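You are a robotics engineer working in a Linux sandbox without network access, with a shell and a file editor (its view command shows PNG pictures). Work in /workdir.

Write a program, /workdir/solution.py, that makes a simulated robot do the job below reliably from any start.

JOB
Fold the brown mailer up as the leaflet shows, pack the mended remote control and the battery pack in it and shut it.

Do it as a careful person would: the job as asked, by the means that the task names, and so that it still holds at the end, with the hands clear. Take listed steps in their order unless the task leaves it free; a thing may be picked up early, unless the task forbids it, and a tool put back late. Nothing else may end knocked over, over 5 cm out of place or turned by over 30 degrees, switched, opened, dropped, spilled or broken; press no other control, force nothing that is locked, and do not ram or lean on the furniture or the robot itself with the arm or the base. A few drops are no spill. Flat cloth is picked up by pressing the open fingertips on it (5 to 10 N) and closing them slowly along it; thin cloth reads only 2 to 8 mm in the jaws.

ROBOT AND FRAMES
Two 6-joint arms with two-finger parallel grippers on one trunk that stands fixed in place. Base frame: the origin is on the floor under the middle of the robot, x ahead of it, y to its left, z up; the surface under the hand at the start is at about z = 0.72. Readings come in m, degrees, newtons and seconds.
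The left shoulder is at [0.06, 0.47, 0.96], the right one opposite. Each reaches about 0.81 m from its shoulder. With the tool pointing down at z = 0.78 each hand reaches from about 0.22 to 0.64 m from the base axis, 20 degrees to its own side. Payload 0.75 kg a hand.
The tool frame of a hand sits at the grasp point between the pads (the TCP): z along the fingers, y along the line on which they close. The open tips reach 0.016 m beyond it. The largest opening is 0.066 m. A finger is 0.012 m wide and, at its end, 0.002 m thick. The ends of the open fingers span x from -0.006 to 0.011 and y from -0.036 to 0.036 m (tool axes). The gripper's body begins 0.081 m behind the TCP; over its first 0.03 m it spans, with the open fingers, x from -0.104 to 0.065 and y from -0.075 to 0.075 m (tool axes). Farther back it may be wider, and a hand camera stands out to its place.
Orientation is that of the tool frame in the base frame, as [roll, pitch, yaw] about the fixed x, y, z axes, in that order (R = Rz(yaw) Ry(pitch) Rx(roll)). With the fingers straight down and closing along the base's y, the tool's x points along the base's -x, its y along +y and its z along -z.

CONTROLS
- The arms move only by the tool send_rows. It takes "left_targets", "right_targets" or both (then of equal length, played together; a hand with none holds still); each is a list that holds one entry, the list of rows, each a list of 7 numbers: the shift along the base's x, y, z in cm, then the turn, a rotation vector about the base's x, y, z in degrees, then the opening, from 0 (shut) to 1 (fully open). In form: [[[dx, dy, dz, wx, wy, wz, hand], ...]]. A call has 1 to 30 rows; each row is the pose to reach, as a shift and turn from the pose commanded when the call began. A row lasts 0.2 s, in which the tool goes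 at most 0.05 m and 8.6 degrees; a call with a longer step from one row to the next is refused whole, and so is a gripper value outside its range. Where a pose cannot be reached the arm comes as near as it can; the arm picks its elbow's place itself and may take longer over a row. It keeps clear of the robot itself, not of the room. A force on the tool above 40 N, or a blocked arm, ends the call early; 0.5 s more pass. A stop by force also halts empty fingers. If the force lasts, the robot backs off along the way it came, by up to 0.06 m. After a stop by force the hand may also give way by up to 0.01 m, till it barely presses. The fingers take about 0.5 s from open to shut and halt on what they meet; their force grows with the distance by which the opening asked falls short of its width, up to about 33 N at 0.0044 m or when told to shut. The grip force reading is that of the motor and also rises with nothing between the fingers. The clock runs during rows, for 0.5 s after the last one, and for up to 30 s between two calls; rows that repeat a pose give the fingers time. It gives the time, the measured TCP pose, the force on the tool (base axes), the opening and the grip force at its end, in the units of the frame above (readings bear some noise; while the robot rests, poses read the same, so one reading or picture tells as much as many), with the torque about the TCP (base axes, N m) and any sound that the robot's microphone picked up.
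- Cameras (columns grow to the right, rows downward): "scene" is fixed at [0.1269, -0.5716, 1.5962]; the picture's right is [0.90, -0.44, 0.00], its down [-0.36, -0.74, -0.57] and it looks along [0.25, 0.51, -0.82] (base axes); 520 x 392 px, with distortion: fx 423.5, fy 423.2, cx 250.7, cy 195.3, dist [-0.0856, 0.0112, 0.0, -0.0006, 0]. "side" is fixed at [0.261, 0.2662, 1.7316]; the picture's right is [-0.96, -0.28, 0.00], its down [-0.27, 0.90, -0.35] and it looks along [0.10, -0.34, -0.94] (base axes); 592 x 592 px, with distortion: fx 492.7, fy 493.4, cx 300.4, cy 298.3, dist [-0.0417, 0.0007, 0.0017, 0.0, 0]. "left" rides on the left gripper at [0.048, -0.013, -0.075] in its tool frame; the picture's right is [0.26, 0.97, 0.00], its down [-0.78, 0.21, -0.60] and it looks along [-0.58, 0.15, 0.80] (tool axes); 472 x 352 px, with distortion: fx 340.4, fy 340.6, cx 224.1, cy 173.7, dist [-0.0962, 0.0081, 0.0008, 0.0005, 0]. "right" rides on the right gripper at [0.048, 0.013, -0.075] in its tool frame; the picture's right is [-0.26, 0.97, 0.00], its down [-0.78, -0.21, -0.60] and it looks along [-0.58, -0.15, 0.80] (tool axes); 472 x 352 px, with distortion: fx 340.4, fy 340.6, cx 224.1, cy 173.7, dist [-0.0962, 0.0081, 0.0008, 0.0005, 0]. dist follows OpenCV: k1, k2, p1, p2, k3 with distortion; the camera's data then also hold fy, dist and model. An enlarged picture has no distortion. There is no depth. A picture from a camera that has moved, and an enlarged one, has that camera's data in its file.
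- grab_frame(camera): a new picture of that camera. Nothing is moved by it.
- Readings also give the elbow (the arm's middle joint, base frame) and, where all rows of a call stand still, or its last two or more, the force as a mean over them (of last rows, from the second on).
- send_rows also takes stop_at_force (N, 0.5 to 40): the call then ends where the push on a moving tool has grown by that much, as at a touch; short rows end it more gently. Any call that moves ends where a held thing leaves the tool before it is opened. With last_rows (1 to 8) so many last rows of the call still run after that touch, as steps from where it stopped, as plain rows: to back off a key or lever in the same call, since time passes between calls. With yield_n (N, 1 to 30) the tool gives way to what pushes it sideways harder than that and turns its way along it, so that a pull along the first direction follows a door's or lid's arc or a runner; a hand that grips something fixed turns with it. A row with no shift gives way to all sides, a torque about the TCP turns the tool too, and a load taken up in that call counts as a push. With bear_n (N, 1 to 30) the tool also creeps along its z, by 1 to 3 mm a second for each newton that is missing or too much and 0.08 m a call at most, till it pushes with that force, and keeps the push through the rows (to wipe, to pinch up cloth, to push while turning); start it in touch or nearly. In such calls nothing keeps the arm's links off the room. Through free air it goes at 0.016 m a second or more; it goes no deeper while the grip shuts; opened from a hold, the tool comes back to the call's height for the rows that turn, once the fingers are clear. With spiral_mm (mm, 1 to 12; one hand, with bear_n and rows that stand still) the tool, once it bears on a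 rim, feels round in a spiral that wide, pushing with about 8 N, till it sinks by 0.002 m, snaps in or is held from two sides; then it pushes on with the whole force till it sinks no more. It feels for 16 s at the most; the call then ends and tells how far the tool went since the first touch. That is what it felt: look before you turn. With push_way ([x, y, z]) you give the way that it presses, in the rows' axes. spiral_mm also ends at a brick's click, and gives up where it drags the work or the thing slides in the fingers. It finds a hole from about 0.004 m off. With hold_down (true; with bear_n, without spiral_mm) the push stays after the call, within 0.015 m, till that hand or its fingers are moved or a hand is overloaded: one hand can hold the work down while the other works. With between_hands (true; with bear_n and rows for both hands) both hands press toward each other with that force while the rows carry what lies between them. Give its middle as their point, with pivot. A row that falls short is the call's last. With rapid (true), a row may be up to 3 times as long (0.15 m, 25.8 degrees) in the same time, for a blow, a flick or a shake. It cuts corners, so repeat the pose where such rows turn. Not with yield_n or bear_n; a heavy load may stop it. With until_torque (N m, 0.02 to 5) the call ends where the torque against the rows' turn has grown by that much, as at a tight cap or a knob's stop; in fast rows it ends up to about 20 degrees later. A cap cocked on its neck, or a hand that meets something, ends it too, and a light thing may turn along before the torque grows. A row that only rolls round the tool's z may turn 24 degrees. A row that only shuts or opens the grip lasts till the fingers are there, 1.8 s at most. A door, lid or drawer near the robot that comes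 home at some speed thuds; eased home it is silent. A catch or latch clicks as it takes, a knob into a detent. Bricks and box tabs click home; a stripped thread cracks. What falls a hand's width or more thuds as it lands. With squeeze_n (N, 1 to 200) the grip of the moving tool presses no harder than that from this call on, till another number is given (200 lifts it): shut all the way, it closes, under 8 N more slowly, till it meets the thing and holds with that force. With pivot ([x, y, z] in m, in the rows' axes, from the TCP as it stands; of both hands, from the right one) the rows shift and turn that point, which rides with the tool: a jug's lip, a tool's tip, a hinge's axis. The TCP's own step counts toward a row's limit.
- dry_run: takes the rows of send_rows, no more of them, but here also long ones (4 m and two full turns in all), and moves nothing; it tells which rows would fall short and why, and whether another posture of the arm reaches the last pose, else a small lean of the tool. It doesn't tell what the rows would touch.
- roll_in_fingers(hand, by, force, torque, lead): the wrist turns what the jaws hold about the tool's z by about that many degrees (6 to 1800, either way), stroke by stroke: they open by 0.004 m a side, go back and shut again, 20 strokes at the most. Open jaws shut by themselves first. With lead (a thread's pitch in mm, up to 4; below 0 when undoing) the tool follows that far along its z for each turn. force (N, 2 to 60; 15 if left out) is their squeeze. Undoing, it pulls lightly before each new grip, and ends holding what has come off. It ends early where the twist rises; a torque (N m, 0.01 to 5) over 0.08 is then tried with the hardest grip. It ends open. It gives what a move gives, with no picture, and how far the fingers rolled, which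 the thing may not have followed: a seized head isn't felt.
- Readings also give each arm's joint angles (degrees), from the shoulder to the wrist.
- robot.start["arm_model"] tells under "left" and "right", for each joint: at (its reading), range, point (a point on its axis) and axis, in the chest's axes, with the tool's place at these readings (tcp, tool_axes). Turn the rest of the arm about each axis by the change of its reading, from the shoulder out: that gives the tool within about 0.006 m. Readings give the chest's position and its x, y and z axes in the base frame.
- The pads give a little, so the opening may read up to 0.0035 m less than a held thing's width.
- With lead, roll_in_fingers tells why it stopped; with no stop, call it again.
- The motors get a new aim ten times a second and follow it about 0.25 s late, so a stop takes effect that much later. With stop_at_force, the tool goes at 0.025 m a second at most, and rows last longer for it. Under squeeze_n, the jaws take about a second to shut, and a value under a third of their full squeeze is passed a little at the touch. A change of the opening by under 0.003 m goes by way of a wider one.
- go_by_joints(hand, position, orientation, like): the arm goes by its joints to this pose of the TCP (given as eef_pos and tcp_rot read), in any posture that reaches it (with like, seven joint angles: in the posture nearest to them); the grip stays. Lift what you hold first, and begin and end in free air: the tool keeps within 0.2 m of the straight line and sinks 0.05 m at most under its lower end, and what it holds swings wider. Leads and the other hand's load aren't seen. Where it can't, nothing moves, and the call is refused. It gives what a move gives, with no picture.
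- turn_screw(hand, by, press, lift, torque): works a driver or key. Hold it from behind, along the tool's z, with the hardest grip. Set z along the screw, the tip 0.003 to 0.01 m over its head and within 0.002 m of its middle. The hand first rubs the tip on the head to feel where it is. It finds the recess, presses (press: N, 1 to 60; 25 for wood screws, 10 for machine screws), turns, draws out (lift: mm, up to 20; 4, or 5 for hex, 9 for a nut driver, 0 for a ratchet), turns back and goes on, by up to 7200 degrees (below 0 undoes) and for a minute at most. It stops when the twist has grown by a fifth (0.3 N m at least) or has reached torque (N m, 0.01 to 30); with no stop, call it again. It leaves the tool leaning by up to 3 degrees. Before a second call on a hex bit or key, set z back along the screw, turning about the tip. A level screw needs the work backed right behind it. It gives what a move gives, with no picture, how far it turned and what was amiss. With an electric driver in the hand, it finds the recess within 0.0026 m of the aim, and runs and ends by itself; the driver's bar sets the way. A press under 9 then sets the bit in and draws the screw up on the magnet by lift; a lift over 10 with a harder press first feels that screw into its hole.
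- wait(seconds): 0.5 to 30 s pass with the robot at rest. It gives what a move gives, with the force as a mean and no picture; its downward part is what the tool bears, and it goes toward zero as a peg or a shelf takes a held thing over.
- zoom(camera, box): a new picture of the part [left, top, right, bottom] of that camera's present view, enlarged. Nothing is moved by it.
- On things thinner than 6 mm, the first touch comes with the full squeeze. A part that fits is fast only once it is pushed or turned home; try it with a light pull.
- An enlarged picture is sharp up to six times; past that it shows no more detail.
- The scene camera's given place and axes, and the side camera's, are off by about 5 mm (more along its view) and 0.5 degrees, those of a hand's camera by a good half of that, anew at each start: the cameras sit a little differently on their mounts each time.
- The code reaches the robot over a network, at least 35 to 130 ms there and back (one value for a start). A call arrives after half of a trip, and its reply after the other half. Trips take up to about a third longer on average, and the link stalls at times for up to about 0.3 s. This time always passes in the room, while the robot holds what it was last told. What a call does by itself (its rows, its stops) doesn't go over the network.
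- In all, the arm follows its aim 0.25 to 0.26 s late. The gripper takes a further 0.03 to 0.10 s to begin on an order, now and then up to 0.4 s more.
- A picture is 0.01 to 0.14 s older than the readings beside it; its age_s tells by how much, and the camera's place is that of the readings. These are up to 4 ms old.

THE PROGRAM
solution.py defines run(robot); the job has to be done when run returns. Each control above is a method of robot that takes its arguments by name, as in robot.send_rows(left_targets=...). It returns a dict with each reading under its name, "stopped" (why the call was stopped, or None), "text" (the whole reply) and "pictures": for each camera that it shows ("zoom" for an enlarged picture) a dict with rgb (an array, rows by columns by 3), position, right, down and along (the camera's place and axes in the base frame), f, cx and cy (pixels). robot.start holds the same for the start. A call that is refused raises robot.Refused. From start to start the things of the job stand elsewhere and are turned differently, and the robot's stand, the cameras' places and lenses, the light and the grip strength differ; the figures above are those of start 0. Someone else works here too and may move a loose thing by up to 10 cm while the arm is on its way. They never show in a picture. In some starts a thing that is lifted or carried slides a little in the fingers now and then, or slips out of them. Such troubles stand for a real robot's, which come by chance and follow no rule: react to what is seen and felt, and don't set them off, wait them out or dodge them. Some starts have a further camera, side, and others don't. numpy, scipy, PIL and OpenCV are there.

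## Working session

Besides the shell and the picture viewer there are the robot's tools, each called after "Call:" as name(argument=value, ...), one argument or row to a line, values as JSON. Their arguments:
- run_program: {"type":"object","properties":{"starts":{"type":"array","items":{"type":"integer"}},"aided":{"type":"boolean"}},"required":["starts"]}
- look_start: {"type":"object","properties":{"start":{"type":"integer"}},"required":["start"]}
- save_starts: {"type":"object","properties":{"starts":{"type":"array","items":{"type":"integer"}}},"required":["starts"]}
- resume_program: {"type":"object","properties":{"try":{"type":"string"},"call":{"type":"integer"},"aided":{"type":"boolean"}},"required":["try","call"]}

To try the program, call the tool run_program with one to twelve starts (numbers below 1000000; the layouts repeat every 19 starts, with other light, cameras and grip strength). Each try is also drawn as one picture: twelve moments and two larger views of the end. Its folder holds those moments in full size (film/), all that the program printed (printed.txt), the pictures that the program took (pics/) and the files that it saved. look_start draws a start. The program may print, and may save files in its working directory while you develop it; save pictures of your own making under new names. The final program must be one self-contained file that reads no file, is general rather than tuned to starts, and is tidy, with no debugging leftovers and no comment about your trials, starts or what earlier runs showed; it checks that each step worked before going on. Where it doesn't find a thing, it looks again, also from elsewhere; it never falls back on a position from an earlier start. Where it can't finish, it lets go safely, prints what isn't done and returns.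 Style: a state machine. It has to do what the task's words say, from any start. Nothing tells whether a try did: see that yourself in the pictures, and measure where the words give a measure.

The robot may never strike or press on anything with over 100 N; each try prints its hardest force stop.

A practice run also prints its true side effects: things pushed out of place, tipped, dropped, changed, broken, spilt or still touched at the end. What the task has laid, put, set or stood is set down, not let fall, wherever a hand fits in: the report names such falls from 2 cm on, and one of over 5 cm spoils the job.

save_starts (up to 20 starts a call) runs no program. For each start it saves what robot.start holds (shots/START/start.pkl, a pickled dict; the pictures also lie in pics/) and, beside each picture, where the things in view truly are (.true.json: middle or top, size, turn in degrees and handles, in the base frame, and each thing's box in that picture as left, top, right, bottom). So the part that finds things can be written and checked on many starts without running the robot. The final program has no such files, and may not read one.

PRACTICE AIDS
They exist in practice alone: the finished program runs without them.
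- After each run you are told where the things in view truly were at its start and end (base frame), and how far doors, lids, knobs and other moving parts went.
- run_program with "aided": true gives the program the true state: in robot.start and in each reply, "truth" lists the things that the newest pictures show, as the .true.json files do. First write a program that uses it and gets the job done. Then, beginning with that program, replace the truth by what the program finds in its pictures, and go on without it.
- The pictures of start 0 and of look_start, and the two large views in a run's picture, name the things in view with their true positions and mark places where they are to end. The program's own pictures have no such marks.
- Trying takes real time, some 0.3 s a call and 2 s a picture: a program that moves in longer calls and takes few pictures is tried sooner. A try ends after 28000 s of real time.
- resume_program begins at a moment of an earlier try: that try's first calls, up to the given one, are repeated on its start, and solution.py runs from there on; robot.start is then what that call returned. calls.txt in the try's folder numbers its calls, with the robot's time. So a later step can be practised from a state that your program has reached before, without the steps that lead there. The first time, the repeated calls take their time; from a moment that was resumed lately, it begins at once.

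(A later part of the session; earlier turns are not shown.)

Call:
run_program(
  starts=[24,25,27,28,29,33,34,37],
  aided=true,
)

```text
start 24: the program ran to its end; ended at 794 s after 348 calls; force stops 0; side effects: none; picture: runs/089_start24/film.png
truly, at the start (base frame, m): brown mailer middle [0.292, 0.044, 0.721], turned -89.0 degrees; mended remote control middle [0.331, -0.366, 0.728], turned -85.0 degrees; brown mailer inside top [0.296, 0.044, 0.723], turned -89.0 degrees; battery pack middle [0.475, -0.388, 0.728], turned -97.0 degrees; brown mailer back wall middle [0.382, 0.045, 0.721], turned to -0.0 degrees (shut 90.0, open 0.0); brown mailer lid middle [0.47, 0.045, 0.721], turned to -0.0 degrees (shut 90.0, open 0.0); brown mailer left back ear middle [0.379, 0.166, 0.721], turned to 0.0 degrees (shut 90.0, open 0.0); brown mailer left lid wing middle [0.469, 0.155, 0.721], turned to 0.0 degrees (shut 90.0, open 0.0); brown mailer right back ear middle [0.382, -0.077, 0.721], turned to 0.0 degrees (shut 90.0, open 0.0); brown mailer right lid wing middle [0.472, -0.064, 0.721], turned to 0.0 degrees (shut 90.0, open 0.0); brown mailer tuck flap middle [0.554, 0.046, 0.721], turned to -0.0 degrees (shut 90.0, open 0.0); brown mailer left outer wall middle [0.291, 0.173, 0.721], turned to -0.0 degrees (shut 90.0, open 0.0); brown mailer right outer wall middle [0.293, -0.085, 0.721], turned to -0.0 degrees (shut 90.0, open 0.0); brown mailer left wall top middle [0.29, 0.206, 0.721], turned to 0.0 degrees (shut 90.0, open 0.0); brown mailer right wall top middle [0.294, -0.119, 0.721], turned to 0.0 degrees (shut 90.0, open 0.0); brown mailer front wall middle [0.203, 0.043, 0.721], turned to 0.0 degrees (shut 90.0, open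 0.0)
truly, at the end (base frame, m): brown mailer middle [0.36, -0.001, 0.721], turned -91.0 degrees; mended remote control middle [0.347, 0.001, 0.731], turned -180.0 degrees; brown mailer inside top [0.364, -0.001, 0.723], turned -91.0 degrees; battery pack middle [0.39, 0.0, 0.731], turned 89.0 degrees; brown mailer right wall top middle [0.359, -0.096, 0.783], turned to 79.4 degrees (shut 90.0, open 0.0); brown mailer right front ear middle [0.325, -0.096, 0.751], turned to 89.5 degrees (shut 90.0, open 0.0); brown mailer left wall top middle [0.361, 0.094, 0.783], turned to 82.8 degrees (shut 90.0, open 0.0); brown mailer right outer wall middle [0.359, -0.1, 0.752], turned to 89.6 degrees (shut 90.0, open 0.0); brown mailer left outer wall middle [0.361, 0.097, 0.752], turned to 89.6 degrees (shut 90.0, open 0.0); brown mailer right inner wall middle [0.359, -0.093, 0.754], turned to 99.8 degrees (shut 90.0, open 0.0); brown mailer right lid wing middle [0.359, -0.088, 0.758], turned to 90.6 degrees (shut 90.0, open 0.0); brown mailer left front ear middle [0.327, 0.094, 0.751], turned to 89.5 degrees (shut 90.0, open 0.0); brown mailer left inner wall middle [0.36, 0.09, 0.753], turned to 96.5 degrees (shut 90.0, open 0.0); brown mailer left lid wing middle [0.361, 0.086, 0.758], turned to 89.1 degrees (shut 90.0, open 0.0); brown mailer left back ear middle [0.393, 0.094, 0.75], turned to 89.5 degrees (shut 90.0, open 0.0); brown mailer right back ear middle [0.391, -0.097, 0.75], turned to 89.5 degrees (shut 90.0, open 0.0)
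truly, parts that move: brown mailer back wall turns from 90 (shut) to 0 (open) degrees: -0 at the start, -0 to 91.3 on the way, 91.3 at the end; brown mailer lid turns from 90 (shut) to 0 (open) degrees: -0 at the start, -0.8 to 91.1 on the way, 91.1 at the end; brown mailer left back ear turns from 90 (shut) to 0 (open) degrees: 0 at the start, -6.8 to 148.5 on the way, 89.5 at the end; brown mailer left lid wing turns from 90 (shut) to 0 (open) degrees: 0 at the start, 0 to 158.1 on the way, 89.1 at the end; brown mailer right back ear turns from 90 (shut) to 0 (open) degrees: 0 at the start, -1.3 to 149.7 on the way, 89.5 at the end; brown mailer right lid wing turns from 90 (shut) to 0 (open) degrees: 0 at the start, -1.4 to 158.5 on the way, 90.6 at the end; brown mailer tuck flap turns from 90 (shut) to 0 (open) degrees: -0 at the start, -0 to 125.5 on the way, 88.5 at the end; brown mailer left outer wall turns from 90 (shut) to 0 (open) degrees: -0 at the start, -0.3 to 90.4 on the way, 89.6 at the end
The mailer is folded, packed and shut.

start 25: the program ran to its end; ended at 715 s after 330 calls; force stops 0; side effects: none; picture: runs/089_start25/film.png
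truly, at the start (base frame, m): brown mailer middle [0.311, 0.039, 0.721], turned -126.0 degrees; mended remote control middle [0.312, -0.314, 0.728], turned -109.0 degrees; brown mailer inside top [0.314, 0.037, 0.723], turned -126.0 degrees; battery pack middle [0.468, -0.324, 0.728], turned -97.0 degrees; brown mailer back wall middle [0.384, -0.013, 0.721], turned to -0.0 degrees (shut 90.0, open 0.0); brown mailer left outer wall middle [0.386, 0.144, 0.721], turned to -0.0 degrees (shut 90.0, open 0.0); brown mailer left back ear middle [0.453, 0.087, 0.721], turned to 0.0 degrees (shut 90.0, open 0.0); brown mailer front wall middle [0.238, 0.091, 0.721], turned to 0.0 degrees (shut 90.0, open 0.0); brown mailer left wall top middle [0.405, 0.172, 0.721], turned to 0.0 degrees (shut 90.0, open 0.0); brown mailer left front ear middle [0.309, 0.189, 0.721], turned to -0.0 degrees (shut 90.0, open 0.0); brown mailer lid middle [0.455, -0.064, 0.721], turned to -0.0 degrees (shut 90.0, open 0.0); brown mailer right outer wall middle [0.236, -0.066, 0.721], turned to -0.0 degrees (shut 90.0, open 0.0); brown mailer left inner wall middle [0.425, 0.199, 0.721], turned to 0.0 degrees (shut 90.0, open 0.0); brown mailer right back ear middle [0.312, -0.11, 0.721], turned to 0.0 degrees (shut 90.0, open 0.0); brown mailer left lid wing middle [0.519, 0.025, 0.721], turned to 0.0 degrees (shut 90.0, open 0.0); brown mailer right front ear middle [0.168, -0.008, 0.721], turned to -0.0 degrees (shut 90.0, open 0.0)
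truly, at the end (base frame, m): brown mailer middle [0.375, -0.002, 0.721], turned -90.0 degrees; mended remote control middle [0.361, -0.001, 0.731], turned 180.0 degrees; brown mailer inside top [0.379, -0.002, 0.723], turned -90.0 degrees; battery pack middle [0.41, -0.002, 0.731], turned 89.0 degrees; brown mailer right wall top middle [0.375, -0.097, 0.783], turned to 80.7 degrees (shut 90.0, open 0.0); brown mailer right front ear middle [0.34, -0.096, 0.752], turned to 89.5 degrees (shut 90.0, open 0.0); brown mailer left wall top middle [0.376, 0.094, 0.783], turned to 80.4 degrees (shut 90.0, open 0.0); brown mailer right outer wall middle [0.375, -0.1, 0.752], turned to 89.6 degrees (shut 90.0, open 0.0); brown mailer left outer wall middle [0.376, 0.097, 0.752], turned to 89.6 degrees (shut 90.0, open 0.0); brown mailer right inner wall middle [0.375, -0.093, 0.754], turned to 98.5 degrees (shut 90.0, open 0.0); brown mailer right lid wing middle [0.375, -0.088, 0.758], turned to 90.2 degrees (shut 90.0, open 0.0); brown mailer left front ear middle [0.342, 0.094, 0.752], turned to 89.5 degrees (shut 90.0, open 0.0); brown mailer left inner wall middle [0.376, 0.09, 0.754], turned to 98.8 degrees (shut 90.0, open 0.0); brown mailer left lid wing middle [0.376, 0.084, 0.758], turned to 92.7 degrees (shut 90.0, open 0.0); brown mailer left back ear middle [0.408, 0.093, 0.75], turned to 89.5 degrees (shut 90.0, open 0.0); brown mailer right back ear middle [0.407, -0.097, 0.75], turned to 89.5 degrees (shut 90.0, open 0.0)
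truly, parts that move: brown mailer back wall turns from 90 (shut) to 0 (open) degrees: -0 at the start, -0 to 91.3 on the way, 91.3 at the end; brown mailer left outer wall turns from 90 (shut) to 0 (open) degrees: -0 at the start, -0.4 to 90.4 on the way, 89.6 at the end; brown mailer left back ear turns from 90 (shut) to 0 (open) degrees: 0 at the start, -6.5 to 151.2 on the way, 89.5 at the end; brown mailer front wall turns from 90 (shut) to 0 (open) degrees: 0 at the start, 0 to 142.8 on the way, 87.1 at the end; brown mailer left wall top turns from 90 (shut) to 0 (open) degrees: 0 at the start, 0 to 85.7 on the way, 80.4 at the end; brown mailer left front ear turns from 90 (shut) to 0 (open) degrees: -0 at the start, -17.8 to 149.1 on the way, 89.5 at the end; brown mailer lid turns from 90 (shut) to 0 (open) degrees: -0 at the start, -2.3 to 91.1 on the way, 91 at the end; brown mailer right outer wall turns from 90 (shut) to 0 (open) degrees: -0 at the start, -2 to 90.4 on the way, 89.6 at the end
The mailer is folded, packed and shut.

start 27: the program ran to its end; ended at 741 s after 338 calls; force stops 0; side effects: none; picture: runs/089_start27/film.png
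truly, at the start (base frame, m): brown mailer middle [0.284, 0.066, 0.721], turned -104.0 degrees; mended remote control middle [0.264, -0.309, 0.728], turned -106.0 degrees; brown mailer inside top [0.288, 0.065, 0.723], turned -104.0 degrees; battery pack middle [0.446, -0.315, 0.728], turned -75.0 degrees; brown mailer back wall middle [0.371, 0.044, 0.721], turned to -0.0 degrees (shut 90.0, open 0.0); brown mailer right back ear middle [0.34, -0.073, 0.721], turned to 0.0 degrees (shut 90.0, open 0.0); brown mailer lid middle [0.456, 0.022, 0.721], turned to -0.0 degrees (shut 90.0, open 0.0); brown mailer right outer wall middle [0.252, -0.06, 0.721], turned to -0.0 degrees (shut 90.0, open 0.0); brown mailer right lid wing middle [0.43, -0.084, 0.721], turned to 0.0 degrees (shut 90.0, open 0.0); brown mailer left back ear middle [0.399, 0.161, 0.721], turned to 0.0 degrees (shut 90.0, open 0.0); brown mailer right wall top middle [0.244, -0.092, 0.721], turned to 0.0 degrees (shut 90.0, open 0.0); brown mailer left lid wing middle [0.484, 0.128, 0.721], turned to 0.0 degrees (shut 90.0, open 0.0); brown mailer front wall middle [0.197, 0.087, 0.721], turned to 0.0 degrees (shut 90.0, open 0.0); brown mailer left outer wall middle [0.315, 0.191, 0.721], turned to -0.0 degrees (shut 90.0, open 0.0); brown mailer tuck flap middle [0.538, 0.002, 0.721], turned to -0.0 degrees (shut 90.0, open 0.0); brown mailer right inner wall middle [0.236, -0.125, 0.721], turned to 0.0 degrees (shut 90.0, open 0.0)
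truly, at the end (base frame, m): brown mailer middle [0.365, -0.002, 0.721], turned -90.0 degrees; mended remote control middle [0.354, 0.002, 0.731], turned 179.0 degrees; brown mailer inside top [0.369, -0.002, 0.723], turned -90.0 degrees; battery pack middle [0.398, -0.003, 0.731], turned 88.0 degrees; brown mailer right wall top middle [0.365, -0.098, 0.783], turned to 80.4 degrees (shut 90.0, open 0.0); brown mailer left wall top middle [0.365, 0.093, 0.783], turned to 81.5 degrees (shut 90.0, open 0.0); brown mailer right front ear middle [0.331, -0.097, 0.752], turned to 89.6 degrees (shut 90.0, open 0.0); brown mailer right outer wall middle [0.365, -0.101, 0.752], turned to 89.6 degrees (shut 90.0, open 0.0); brown mailer left outer wall middle [0.365, 0.096, 0.752], turned to 89.6 degrees (shut 90.0, open 0.0); brown mailer right inner wall middle [0.365, -0.094, 0.754], turned to 98.8 degrees (shut 90.0, open 0.0); brown mailer left front ear middle [0.331, 0.093, 0.752], turned to 89.5 degrees (shut 90.0, open 0.0); brown mailer right lid wing middle [0.365, -0.089, 0.758], turned to 90.2 degrees (shut 90.0, open 0.0); brown mailer left inner wall middle [0.365, 0.089, 0.754], turned to 97.8 degrees (shut 90.0, open 0.0); brown mailer left lid wing middle [0.365, 0.084, 0.758], turned to 91.5 degrees (shut 90.0, open 0.0); brown mailer left back ear middle [0.397, 0.093, 0.75], turned to 89.5 degrees (shut 90.0, open 0.0); brown mailer right back ear middle [0.397, -0.098, 0.75], turned to 89.5 degrees (shut 90.0, open 0.0)
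truly, parts that move: brown mailer back wall turns from 90 (shut) to 0 (open) degrees: -0 at the start, -0 to 91.3 on the way, 91.3 at the end; brown mailer right back ear turns from 90 (shut) to 0 (open) degrees: 0 at the start, -1.2 to 151.1 on the way, 89.5 at the end; brown mailer lid turns from 90 (shut) to 0 (open) degrees: -0 at the start, -1 to 91.1 on the way, 91.1 at the end; brown mailer right outer wall turns from 90 (shut) to 0 (open) degrees: -0 at the start, -0.3 to 90.4 on the way, 89.6 at the end; brown mailer right lid wing turns from 90 (shut) to 0 (open) degrees: 0 at the start, -1.6 to 159.1 on the way, 90.2 at the end; brown mailer left back ear turns from 90 (shut) to 0 (open) degrees: 0 at the start, -6.5 to 150.5 on the way, 89.5 at the end; brown mailer right wall top turns from 90 (shut) to 0 (open) degrees: 0 at the start, 0 to 82.6 on the way, 80.4 at the end; brown mailer left lid wing turns from 90 (shut) to 0 (open) degrees: 0 at the start, 0 to 160.3 on the way, 91.5 at the end
The mailer is folded, packed and shut.

start 28: the program ran to its end; ended at 797 s after 364 calls; force stops 0; side effects: none; picture: runs/089_start28/film.png
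truly, at the start (base frame, m): brown mailer middle [0.344, 0.085, 0.721], turned -70.0 degrees; mended remote control middle [0.303, -0.315, 0.728], turned -121.0 degrees; brown mailer inside top [0.348, 0.086, 0.723], turned -70.0 degrees; battery pack middle [0.49, -0.317, 0.728], turned -109.0 degrees; brown mailer front wall middle [0.26, 0.055, 0.721], turned to 0.0 degrees (shut 90.0, open 0.0); brown mailer back wall middle [0.428, 0.116, 0.721], turned to -0.0 degrees (shut 90.0, open 0.0); brown mailer right outer wall middle [0.388, -0.036, 0.721], turned to -0.0 degrees (shut 90.0, open 0.0); brown mailer right front ear middle [0.302, -0.059, 0.721], turned to -0.0 degrees (shut 90.0, open 0.0); brown mailer right back ear middle [0.468, 0.001, 0.721], turned to 0.0 degrees (shut 90.0, open 0.0); brown mailer right wall top middle [0.399, -0.068, 0.721], turned to 0.0 degrees (shut 90.0, open 0.0); brown mailer left outer wall middle [0.3, 0.207, 0.721], turned to -0.0 degrees (shut 90.0, open 0.0); brown mailer left front ear middle [0.22, 0.169, 0.721], turned to -0.0 degrees (shut 90.0, open 0.0); brown mailer left back ear middle [0.386, 0.229, 0.721], turned to 0.0 degrees (shut 90.0, open 0.0); brown mailer right inner wall middle [0.41, -0.099, 0.721], turned to 0.0 degrees (shut 90.0, open 0.0); brown mailer left wall top middle [0.289, 0.238, 0.721], turned to 0.0 degrees (shut 90.0, open 0.0); brown mailer lid middle [0.511, 0.145, 0.721], turned to -0.0 degrees (shut 90.0, open 0.0)
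truly, at the end (base frame, m): brown mailer middle [0.372, -0.006, 0.721], turned -91.0 degrees; mended remote control middle [0.365, -0.003, 0.731], turned 180.0 degrees; battery pack middle [0.405, -0.003, 0.731], turned 89.0 degrees; brown mailer right wall top middle [0.37, -0.101, 0.783], turned to 80.7 degrees (shut 90.0, open 0.0); brown mailer right front ear middle [0.337, -0.101, 0.751], turned to 89.5 degrees (shut 90.0, open 0.0); brown mailer left wall top middle [0.375, 0.089, 0.783], turned to 82.6 degrees (shut 90.0, open 0.0); brown mailer right outer wall middle [0.37, -0.105, 0.752], turned to 89.6 degrees (shut 90.0, open 0.0); brown mailer right inner wall middle [0.37, -0.098, 0.754], turned to 98.5 degrees (shut 90.0, open 0.0); brown mailer right lid wing middle [0.376, -0.092, 0.758], turned to 94.2 degrees (shut 90.0, open 0.0); brown mailer left outer wall middle [0.375, 0.092, 0.752], turned to 89.6 degrees (shut 90.0, open 0.0); brown mailer left front ear middle [0.341, 0.09, 0.751], turned to 89.5 degrees (shut 90.0, open 0.0); brown mailer left inner wall middle [0.375, 0.085, 0.753], turned to 96.7 degrees (shut 90.0, open 0.0); brown mailer left lid wing middle [0.38, 0.08, 0.758], turned to 91.4 degrees (shut 90.0, open 0.0); brown mailer right back ear middle [0.405, -0.102, 0.752], turned to 89.5 degrees (shut 90.0, open 0.0); brown mailer left back ear middle [0.409, 0.088, 0.752], turned to 89.5 degrees (shut 90.0, open 0.0); brown mailer front wall middle [0.313, -0.005, 0.752], turned to 88.2 degrees (shut 90.0, open 0.0)
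truly, parts that move: brown mailer front wall turns from 90 (shut) to 0 (open) degrees: 0 at the start, 0 to 142.7 on the way, 88.2 at the end; brown mailer back wall turns from 90 (shut) to 0 (open) degrees: -0 at the start, -0.1 to 86.7 on the way, 86.7 at the end; brown mailer right outer wall turns from 90 (shut) to 0 (open) degrees: -0 at the start, -0.3 to 90.4 on the way, 89.6 at the end; brown mailer right front ear turns from 90 (shut) to 0 (open) degrees: -0 at the start, -17.7 to 148.5 on the way, 89.5 at the end; brown mailer right back ear turns from 90 (shut) to 0 (open) degrees: 0 at the start, -1.2 to 153.2 on the way, 89.5 at the end; brown mailer right wall top turns from 90 (shut) to 0 (open) degrees: 0 at the start, 0 to 84.8 on the way, 80.7 at the end; brown mailer left outer wall turns from 90 (shut) to 0 (open) degrees: -0 at the start, -2.3 to 90.4 on the way, 89.6 at the end; brown mailer left front ear turns from 90 (shut) to 0 (open) degrees: -0 at the start, -17.7 to 150.4 on the way, 89.5 at the end
The mailer is folded, packed and shut.

start 29: the program ran to its end; ended at 705 s after 324 calls; force stops 0; side effects: none; picture: runs/089_start29/film.png
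truly, at the start (base frame, m): brown mailer middle [0.297, 0.023, 0.721], turned -93.0 degrees; mended remote control middle [0.319, -0.323, 0.728], turned -59.0 degrees; brown mailer inside top [0.301, 0.023, 0.723], turned -93.0 degrees; battery pack middle [0.489, -0.375, 0.728], turned -84.0 degrees; brown mailer back wall middle [0.386, 0.019, 0.721], turned to -0.0 degrees (shut 90.0, open 0.0); brown mailer left back ear middle [0.391, 0.14, 0.721], turned to 0.0 degrees (shut 90.0, open 0.0); brown mailer left outer wall middle [0.303, 0.152, 0.721], turned to -0.0 degrees (shut 90.0, open 0.0); brown mailer lid middle [0.474, 0.014, 0.721], turned to -0.0 degrees (shut 90.0, open 0.0); brown mailer left wall top middle [0.305, 0.186, 0.721], turned to 0.0 degrees (shut 90.0, open 0.0); brown mailer left lid wing middle [0.48, 0.124, 0.721], turned to 0.0 degrees (shut 90.0, open 0.0); brown mailer front wall middle [0.208, 0.027, 0.721], turned to 0.0 degrees (shut 90.0, open 0.0); brown mailer right back ear middle [0.379, -0.102, 0.721], turned to 0.0 degrees (shut 90.0, open 0.0); brown mailer left front ear middle [0.214, 0.148, 0.721], turned to -0.0 degrees (shut 90.0, open 0.0); brown mailer right outer wall middle [0.29, -0.106, 0.721], turned to -0.0 degrees (shut 90.0, open 0.0); brown mailer left inner wall middle [0.306, 0.219, 0.721], turned to 0.0 degrees (shut 90.0, open 0.0); brown mailer right lid wing middle [0.47, -0.095, 0.721], turned to 0.0 degrees (shut 90.0, open 0.0)
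truly, at the end (base frame, m): brown mailer middle [0.383, -0.003, 0.721], turned -90.0 degrees; mended remote control middle [0.367, -0.006, 0.731], turned 178.0 degrees; brown mailer inside top [0.387, -0.003, 0.723], turned -90.0 degrees; battery pack middle [0.414, -0.007, 0.731], turned 90.0 degrees; brown mailer right wall top middle [0.383, -0.098, 0.783], turned to 79.0 degrees (shut 90.0, open 0.0); brown mailer right front ear middle [0.349, -0.098, 0.751], turned to 89.5 degrees (shut 90.0, open 0.0); brown mailer left wall top middle [0.383, 0.092, 0.783], turned to 82.6 degrees (shut 90.0, open 0.0); brown mailer right outer wall middle [0.383, -0.101, 0.752], turned to 89.6 degrees (shut 90.0, open 0.0); brown mailer left outer wall middle [0.383, 0.096, 0.752], turned to 89.6 degrees (shut 90.0, open 0.0); brown mailer left front ear middle [0.349, 0.092, 0.751], turned to 89.5 degrees (shut 90.0, open 0.0); brown mailer right inner wall middle [0.383, -0.094, 0.754], turned to 100.2 degrees (shut 90.0, open 0.0); brown mailer left inner wall middle [0.383, 0.088, 0.753], turned to 96.7 degrees (shut 90.0, open 0.0); brown mailer right lid wing middle [0.383, -0.089, 0.758], turned to 92.7 degrees (shut 90.0, open 0.0); brown mailer left lid wing middle [0.383, 0.083, 0.758], turned to 91.4 degrees (shut 90.0, open 0.0); brown mailer left back ear middle [0.415, 0.092, 0.75], turned to 89.5 degrees (shut 90.0, open 0.0); brown mailer right back ear middle [0.415, -0.098, 0.75], turned to 89.5 degrees (shut 90.0, open 0.0)
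truly, parts that move: brown mailer back wall turns from 90 (shut) to 0 (open) degrees: -0 at the start, -0 to 91.3 on the way, 91.3 at the end; brown mailer left back ear turns from 90 (shut) to 0 (open) degrees: 0 at the start, -6.8 to 151.1 on the way, 89.5 at the end; brown mailer left outer wall turns from 90 (shut) to 0 (open) degrees: -0 at the start, -0.3 to 90.4 on the way, 89.6 at the end; brown mailer lid turns from 90 (shut) to 0 (open) degrees: -0 at the start, -0.5 to 91.1 on the way, 91.1 at the end; brown mailer left wall top turns from 90 (shut) to 0 (open) degrees: 0 at the start, 0 to 87.4 on the way, 82.6 at the end; brown mailer left lid wing turns from 90 (shut) to 0 (open) degrees: 0 at the start, 0 to 161.7 on the way, 91.4 at the end; brown mailer front wall turns from 90 (shut) to 0 (open) degrees: 0 at the start, 0 to 143.6 on the way, 88.5 at the end; brown mailer right back ear turns from 90 (shut) to 0 (open) degrees: 0 at the start, -1.3 to 149 on the way, 89.5 at the end
The mailer is folded, packed and shut.

start 33: the program ran to its end; ended at 786 s after 363 calls; force stops 1, the hardest at 40 N; side effects: none; picture: runs/089_start33/film.png
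truly, at the start (base frame, m): brown mailer middle [0.272, 0.072, 0.721], turned -81.0 degrees; mended remote control middle [0.301, -0.344, 0.728], turned -81.0 degrees; brown mailer inside top [0.276, 0.072, 0.723], turned -81.0 degrees; battery pack middle [0.444, -0.319, 0.728], turned -80.0 degrees; brown mailer back wall middle [0.361, 0.085, 0.721], turned to -0.0 degrees (shut 90.0, open 0.0); brown mailer lid middle [0.448, 0.099, 0.721], turned to -0.0 degrees (shut 90.0, open 0.0); brown mailer right lid wing middle [0.465, -0.009, 0.721], turned to 0.0 degrees (shut 90.0, open 0.0); brown mailer right back ear middle [0.378, -0.034, 0.721], turned to 0.0 degrees (shut 90.0, open 0.0); brown mailer tuck flap middle [0.531, 0.112, 0.721], turned to -0.0 degrees (shut 90.0, open 0.0); brown mailer right outer wall middle [0.292, -0.056, 0.721], turned to -0.0 degrees (shut 90.0, open 0.0); brown mailer left lid wing middle [0.432, 0.207, 0.721], turned to 0.0 degrees (shut 90.0, open 0.0); brown mailer right wall top middle [0.297, -0.089, 0.721], turned to 0.0 degrees (shut 90.0, open 0.0); brown mailer left back ear middle [0.341, 0.205, 0.721], turned to 0.0 degrees (shut 90.0, open 0.0); brown mailer right inner wall middle [0.302, -0.122, 0.721], turned to 0.0 degrees (shut 90.0, open 0.0); brown mailer left outer wall middle [0.253, 0.199, 0.721], turned to -0.0 degrees (shut 90.0, open 0.0); brown mailer front wall middle [0.184, 0.058, 0.721], turned to 0.0 degrees (shut 90.0, open 0.0)
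truly, at the end (base frame, m): brown mailer middle [0.366, 0.001, 0.721], turned -90.0 degrees; mended remote control middle [0.357, 0.001, 0.731], turned 179.0 degrees; brown mailer inside top [0.37, 0.001, 0.723], turned -90.0 degrees; battery pack middle [0.4, 0.001, 0.731], turned 91.0 degrees; brown mailer right wall top middle [0.367, -0.094, 0.783], turned to 78.1 degrees (shut 90.0, open 0.0); brown mailer right front ear middle [0.333, -0.094, 0.752], turned to 89.5 degrees (shut 90.0, open 0.0); brown mailer left wall top middle [0.366, 0.096, 0.783], turned to 83.5 degrees (shut 90.0, open 0.0); brown mailer right outer wall middle [0.367, -0.098, 0.752], turned to 89.7 degrees (shut 90.0, open 0.0); brown mailer left outer wall middle [0.366, 0.099, 0.752], turned to 89.6 degrees (shut 90.0, open 0.0); brown mailer right inner wall middle [0.367, -0.09, 0.754], turned to 101.1 degrees (shut 90.0, open 0.0); brown mailer left front ear middle [0.332, 0.096, 0.752], turned to 89.5 degrees (shut 90.0, open 0.0); brown mailer right lid wing middle [0.367, -0.085, 0.758], turned to 92.5 degrees (shut 90.0, open 0.0); brown mailer left inner wall middle [0.366, 0.092, 0.753], turned to 95.8 degrees (shut 90.0, open 0.0); brown mailer left lid wing middle [0.366, 0.086, 0.758], turned to 94.1 degrees (shut 90.0, open 0.0); brown mailer left back ear middle [0.398, 0.096, 0.75], turned to 89.5 degrees (shut 90.0, open 0.0); brown mailer right back ear middle [0.399, -0.094, 0.75], turned to 89.5 degrees (shut 90.0, open 0.0)
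truly, parts that move: brown mailer back wall turns from 90 (shut) to 0 (open) degrees: -0 at the start, -0 to 91.3 on the way, 91.3 at the end; brown mailer lid turns from 90 (shut) to 0 (open) degrees: -0 at the start, -0.1 to 91.1 on the way, 91.1 at the end; brown mailer right lid wing turns from 90 (shut) to 0 (open) degrees: 0 at the start, -1.5 to 157.6 on the way, 92.5 at the end; brown mailer right back ear turns from 90 (shut) to 0 (open) degrees: 0 at the start, -1.3 to 151.3 on the way, 89.5 at the end; brown mailer tuck flap turns from 90 (shut) to 0 (open) degrees: -0 at the start, -0 to 121.5 on the way, 88.5 at the end; brown mailer right outer wall turns from 90 (shut) to 0 (open) degrees: -0 at the start, -0.4 to 90.4 on the way, 89.7 at the end; brown mailer left lid wing turns from 90 (shut) to 0 (open) degrees: 0 at the start, 0 to 161.9 on the way, 94.1 at the end; brown mailer right wall top turns from 90 (shut) to 0 (open) degrees: 0 at the start, 0 to 79.6 on the way, 78.1 at the end
The mailer is folded, packed and shut.

start 34: the program ran to its end; ended at 856 s after 400 calls; force stops 2, the hardest at 43 N; side effects: none; picture: runs/089_start34/film.png
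truly, at the start (base frame, m): brown mailer middle [0.31, 0.04, 0.721], turned -105.0 degrees; mended remote control middle [0.258, -0.32, 0.728], turned -84.0 degrees; brown mailer inside top [0.314, 0.039, 0.723], turned -105.0 degrees; battery pack middle [0.487, -0.385, 0.728], turned -76.0 degrees; brown mailer back wall middle [0.397, 0.017, 0.721], turned to -0.0 degrees (shut 90.0, open 0.0); brown mailer right back ear middle [0.363, -0.1, 0.721], turned to 0.0 degrees (shut 90.0, open 0.0); brown mailer right outer wall middle [0.276, -0.084, 0.721], turned to -0.0 degrees (shut 90.0, open 0.0); brown mailer lid middle [0.481, -0.007, 0.721], turned to -0.0 degrees (shut 90.0, open 0.0); brown mailer front wall middle [0.224, 0.064, 0.721], turned to 0.0 degrees (shut 90.0, open 0.0); brown mailer left back ear middle [0.427, 0.134, 0.721], turned to 0.0 degrees (shut 90.0, open 0.0); brown mailer left outer wall middle [0.344, 0.165, 0.721], turned to -0.0 degrees (shut 90.0, open 0.0); brown mailer right wall top middle [0.267, -0.117, 0.721], turned to 0.0 degrees (shut 90.0, open 0.0); brown mailer right lid wing middle [0.453, -0.113, 0.721], turned to 0.0 degrees (shut 90.0, open 0.0); brown mailer right front ear middle [0.193, -0.053, 0.721], turned to -0.0 degrees (shut 90.0, open 0.0); brown mailer left lid wing middle [0.511, 0.099, 0.721], turned to 0.0 degrees (shut 90.0, open 0.0); brown mailer left wall top middle [0.353, 0.197, 0.721], turned to 0.0 degrees (shut 90.0, open 0.0)
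truly, at the end (base frame, m): brown mailer middle [0.366, 0.001, 0.721], turned -90.0 degrees; mended remote control middle [0.353, -0.001, 0.731], turned -179.0 degrees; brown mailer inside top [0.37, 0.001, 0.723], turned -90.0 degrees; battery pack middle [0.395, -0.001, 0.731], turned 91.0 degrees; brown mailer left wall top middle [0.366, 0.096, 0.783], turned to 82.2 degrees (shut 90.0, open 0.0); brown mailer right wall top middle [0.365, -0.094, 0.783], turned to 81.4 degrees (shut 90.0, open 0.0); brown mailer right front ear middle [0.332, -0.094, 0.751], turned to 89.5 degrees (shut 90.0, open 0.0); brown mailer left outer wall middle [0.366, 0.099, 0.752], turned to 89.6 degrees (shut 90.0, open 0.0); brown mailer right outer wall middle [0.365, -0.098, 0.752], turned to 89.6 degrees (shut 90.0, open 0.0); brown mailer left front ear middle [0.332, 0.096, 0.751], turned to 89.5 degrees (shut 90.0, open 0.0); brown mailer left inner wall middle [0.366, 0.092, 0.753], turned to 97.1 degrees (shut 90.0, open 0.0); brown mailer right inner wall middle [0.365, -0.09, 0.754], turned to 97.8 degrees (shut 90.0, open 0.0); brown mailer right lid wing middle [0.366, -0.085, 0.758], turned to 92.2 degrees (shut 90.0, open 0.0); brown mailer left back ear middle [0.398, 0.096, 0.75], turned to 89.5 degrees (shut 90.0, open 0.0); brown mailer right back ear middle [0.398, -0.094, 0.75], turned to 89.5 degrees (shut 90.0, open 0.0); brown mailer front wall middle [0.306, 0.001, 0.752], turned to 88.2 degrees (shut 90.0, open 0.0)
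truly, parts that move: brown mailer back wall turns from 90 (shut) to 0 (open) degrees: -0 at the start, -0 to 91.1 on the way, 91.1 at the end; brown mailer right back ear turns from 90 (shut) to 0 (open) degrees: 0 at the start, -1.2 to 148.7 on the way, 89.5 at the end; brown mailer right outer wall turns from 90 (shut) to 0 (open) degrees: -0 at the start, -0.3 to 90.4 on the way, 89.6 at the end; brown mailer lid turns from 90 (shut) to 0 (open) degrees: -0 at the start, -0.6 to 91.3 on the way, 91.3 at the end; brown mailer front wall turns from 90 (shut) to 0 (open) degrees: 0 at the start, -0.1 to 141.7 on the way, 88.2 at the end; brown mailer left back ear turns from 90 (shut) to 0 (open) degrees: 0 at the start, -6.8 to 150.3 on the way, 89.5 at the end; brown mailer left outer wall turns from 90 (shut) to 0 (open) degrees: -0 at the start, -0.3 to 90.4 on the way, 89.6 at the end; brown mailer right wall top turns from 90 (shut) to 0 (open) degrees: 0 at the start, 0 to 85.3 on the way, 81.4 at the end
The mailer is folded, packed and shut.

start 37: the program ran to its end; ended at 809 s after 348 calls; force stops 1, the hardest at 40 N; side effects: none; picture: runs/089_start37/film.png
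truly, at the start (base frame, m): brown mailer middle [0.287, 0.074, 0.721], turned -96.0 degrees; mended remote control middle [0.318, -0.318, 0.728], turned -55.0 degrees; brown mailer inside top [0.291, 0.074, 0.723], turned -96.0 degrees; battery pack middle [0.45, -0.341, 0.728], turned -64.0 degrees; brown mailer front wall middle [0.198, 0.083, 0.721], turned to 0.0 degrees (shut 90.0, open 0.0); brown mailer back wall middle [0.376, 0.065, 0.721], turned to -0.0 degrees (shut 90.0, open 0.0); brown mailer right outer wall middle [0.274, -0.054, 0.721], turned to -0.0 degrees (shut 90.0, open 0.0); brown mailer right front ear middle [0.187, -0.038, 0.721], turned to -0.0 degrees (shut 90.0, open 0.0); brown mailer left outer wall middle [0.299, 0.203, 0.721], turned to -0.0 degrees (shut 90.0, open 0.0); brown mailer right back ear middle [0.362, -0.055, 0.721], turned to 0.0 degrees (shut 90.0, open 0.0); brown mailer right wall top middle [0.271, -0.088, 0.721], turned to 0.0 degrees (shut 90.0, open 0.0); brown mailer left front ear middle [0.211, 0.203, 0.721], turned to -0.0 degrees (shut 90.0, open 0.0); brown mailer left back ear middle [0.386, 0.186, 0.721], turned to 0.0 degrees (shut 90.0, open 0.0); brown mailer left wall top middle [0.303, 0.236, 0.721], turned to 0.0 degrees (shut 90.0, open 0.0); brown mailer lid middle [0.463, 0.057, 0.721], turned to -0.0 degrees (shut 90.0, open 0.0); brown mailer right inner wall middle [0.267, -0.121, 0.721], turned to 0.0 degrees (shut 90.0, open 0.0)
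truly, at the end (base frame, m): brown mailer middle [0.369, -0.005, 0.721], turned -91.0 degrees; mended remote control middle [0.353, -0.003, 0.731], turned 177.0 degrees; brown mailer inside top [0.373, -0.005, 0.723], turned -91.0 degrees; battery pack middle [0.4, -0.004, 0.731], turned 89.0 degrees; brown mailer right wall top middle [0.367, -0.1, 0.783], turned to 79.0 degrees (shut 90.0, open 0.0); brown mailer right front ear middle [0.334, -0.099, 0.751], turned to 89.5 degrees (shut 90.0, open 0.0); brown mailer left wall top middle [0.37, 0.091, 0.783], turned to 82.2 degrees (shut 90.0, open 0.0); brown mailer right outer wall middle [0.367, -0.103, 0.752], turned to 89.6 degrees (shut 90.0, open 0.0); brown mailer right inner wall middle [0.367, -0.096, 0.754], turned to 100.3 degrees (shut 90.0, open 0.0); brown mailer right lid wing middle [0.367, -0.091, 0.759], turned to 91.3 degrees (shut 90.0, open 0.0); brown mailer left outer wall middle [0.37, 0.094, 0.752], turned to 89.6 degrees (shut 90.0, open 0.0); brown mailer left front ear middle [0.336, 0.091, 0.751], turned to 89.5 degrees (shut 90.0, open 0.0); brown mailer left inner wall middle [0.37, 0.087, 0.753], turned to 97.1 degrees (shut 90.0, open 0.0); brown mailer left lid wing middle [0.37, 0.082, 0.759], turned to 91.9 degrees (shut 90.0, open 0.0); brown mailer left back ear middle [0.402, 0.09, 0.75], turned to 89.5 degrees (shut 90.0, open 0.0); brown mailer right back ear middle [0.399, -0.1, 0.75], turned to 89.5 degrees (shut 90.0, open 0.0)
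truly, parts that move: brown mailer front wall turns from 90 (shut) to 0 (open) degrees: 0 at the start, 0 to 143.6 on the way, 88.5 at the end; brown mailer back wall turns from 90 (shut) to 0 (open) degrees: -0 at the start, -0 to 91.3 on the way, 91.3 at the end; brown mailer right outer wall turns from 90 (shut) to 0 (open) degrees: -0 at the start, -0.3 to 90.4 on the way, 89.6 at the end; brown mailer right front ear turns from 90 (shut) to 0 (open) degrees: -0 at the start, -20 to 149.3 on the way, 89.5 at the end; brown mailer left outer wall turns from 90 (shut) to 0 (open) degrees: -0 at the start, -0.4 to 90.4 on the way, 89.6 at the end; brown mailer right back ear turns from 90 (shut) to 0 (open) degrees: 0 at the start, -1.3 to 152.6 on the way, 89.5 at the end; brown mailer right wall top turns from 90 (shut) to 0 (open) degrees: 0 at the start, 0 to 80.1 on the way, 79 at the end; brown mailer left front ear turns from 90 (shut) to 0 (open) degrees: -0 at the start, -20 to 149.2 on the way, 89.5 at the end
The mailer is folded, packed and shut.
```

```bash
cd /workdir; ls; ls runs | tail -12; cat dev/lg.sh; wc -l src/*.py
```

```text
dev
old
pics
runs
shots
solution.py
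src
start0
view
088_start25
088_start26
088_start27
088_start28
089_start24
089_start25
089_start27
089_start28
089_start29
089_start33
089_start34
089_start37
#!/bin/bash
# lg.sh run pattern-from pattern-to : compact logs
for d in runs/$1_start*; do echo "== ${d#runs/}"; sed -n "/$2/,/$3/p" $d/log.txt | sed 's/| err \[[^]]*\]/|/; s/ F \[[^]]*\]//; s/  */ /g; s/; the commanded.*//; s/[RL][fb]e=90 *//g' | cut -c1-${4:-130}; done
  378 src/a_base.py
  185 src/b_model.py
  259 src/c_move.py
  327 src/d_see.py
  481 src/e_hands.py
  230 src/f_job.py
    4 src/z_run.py
 1864 total
```

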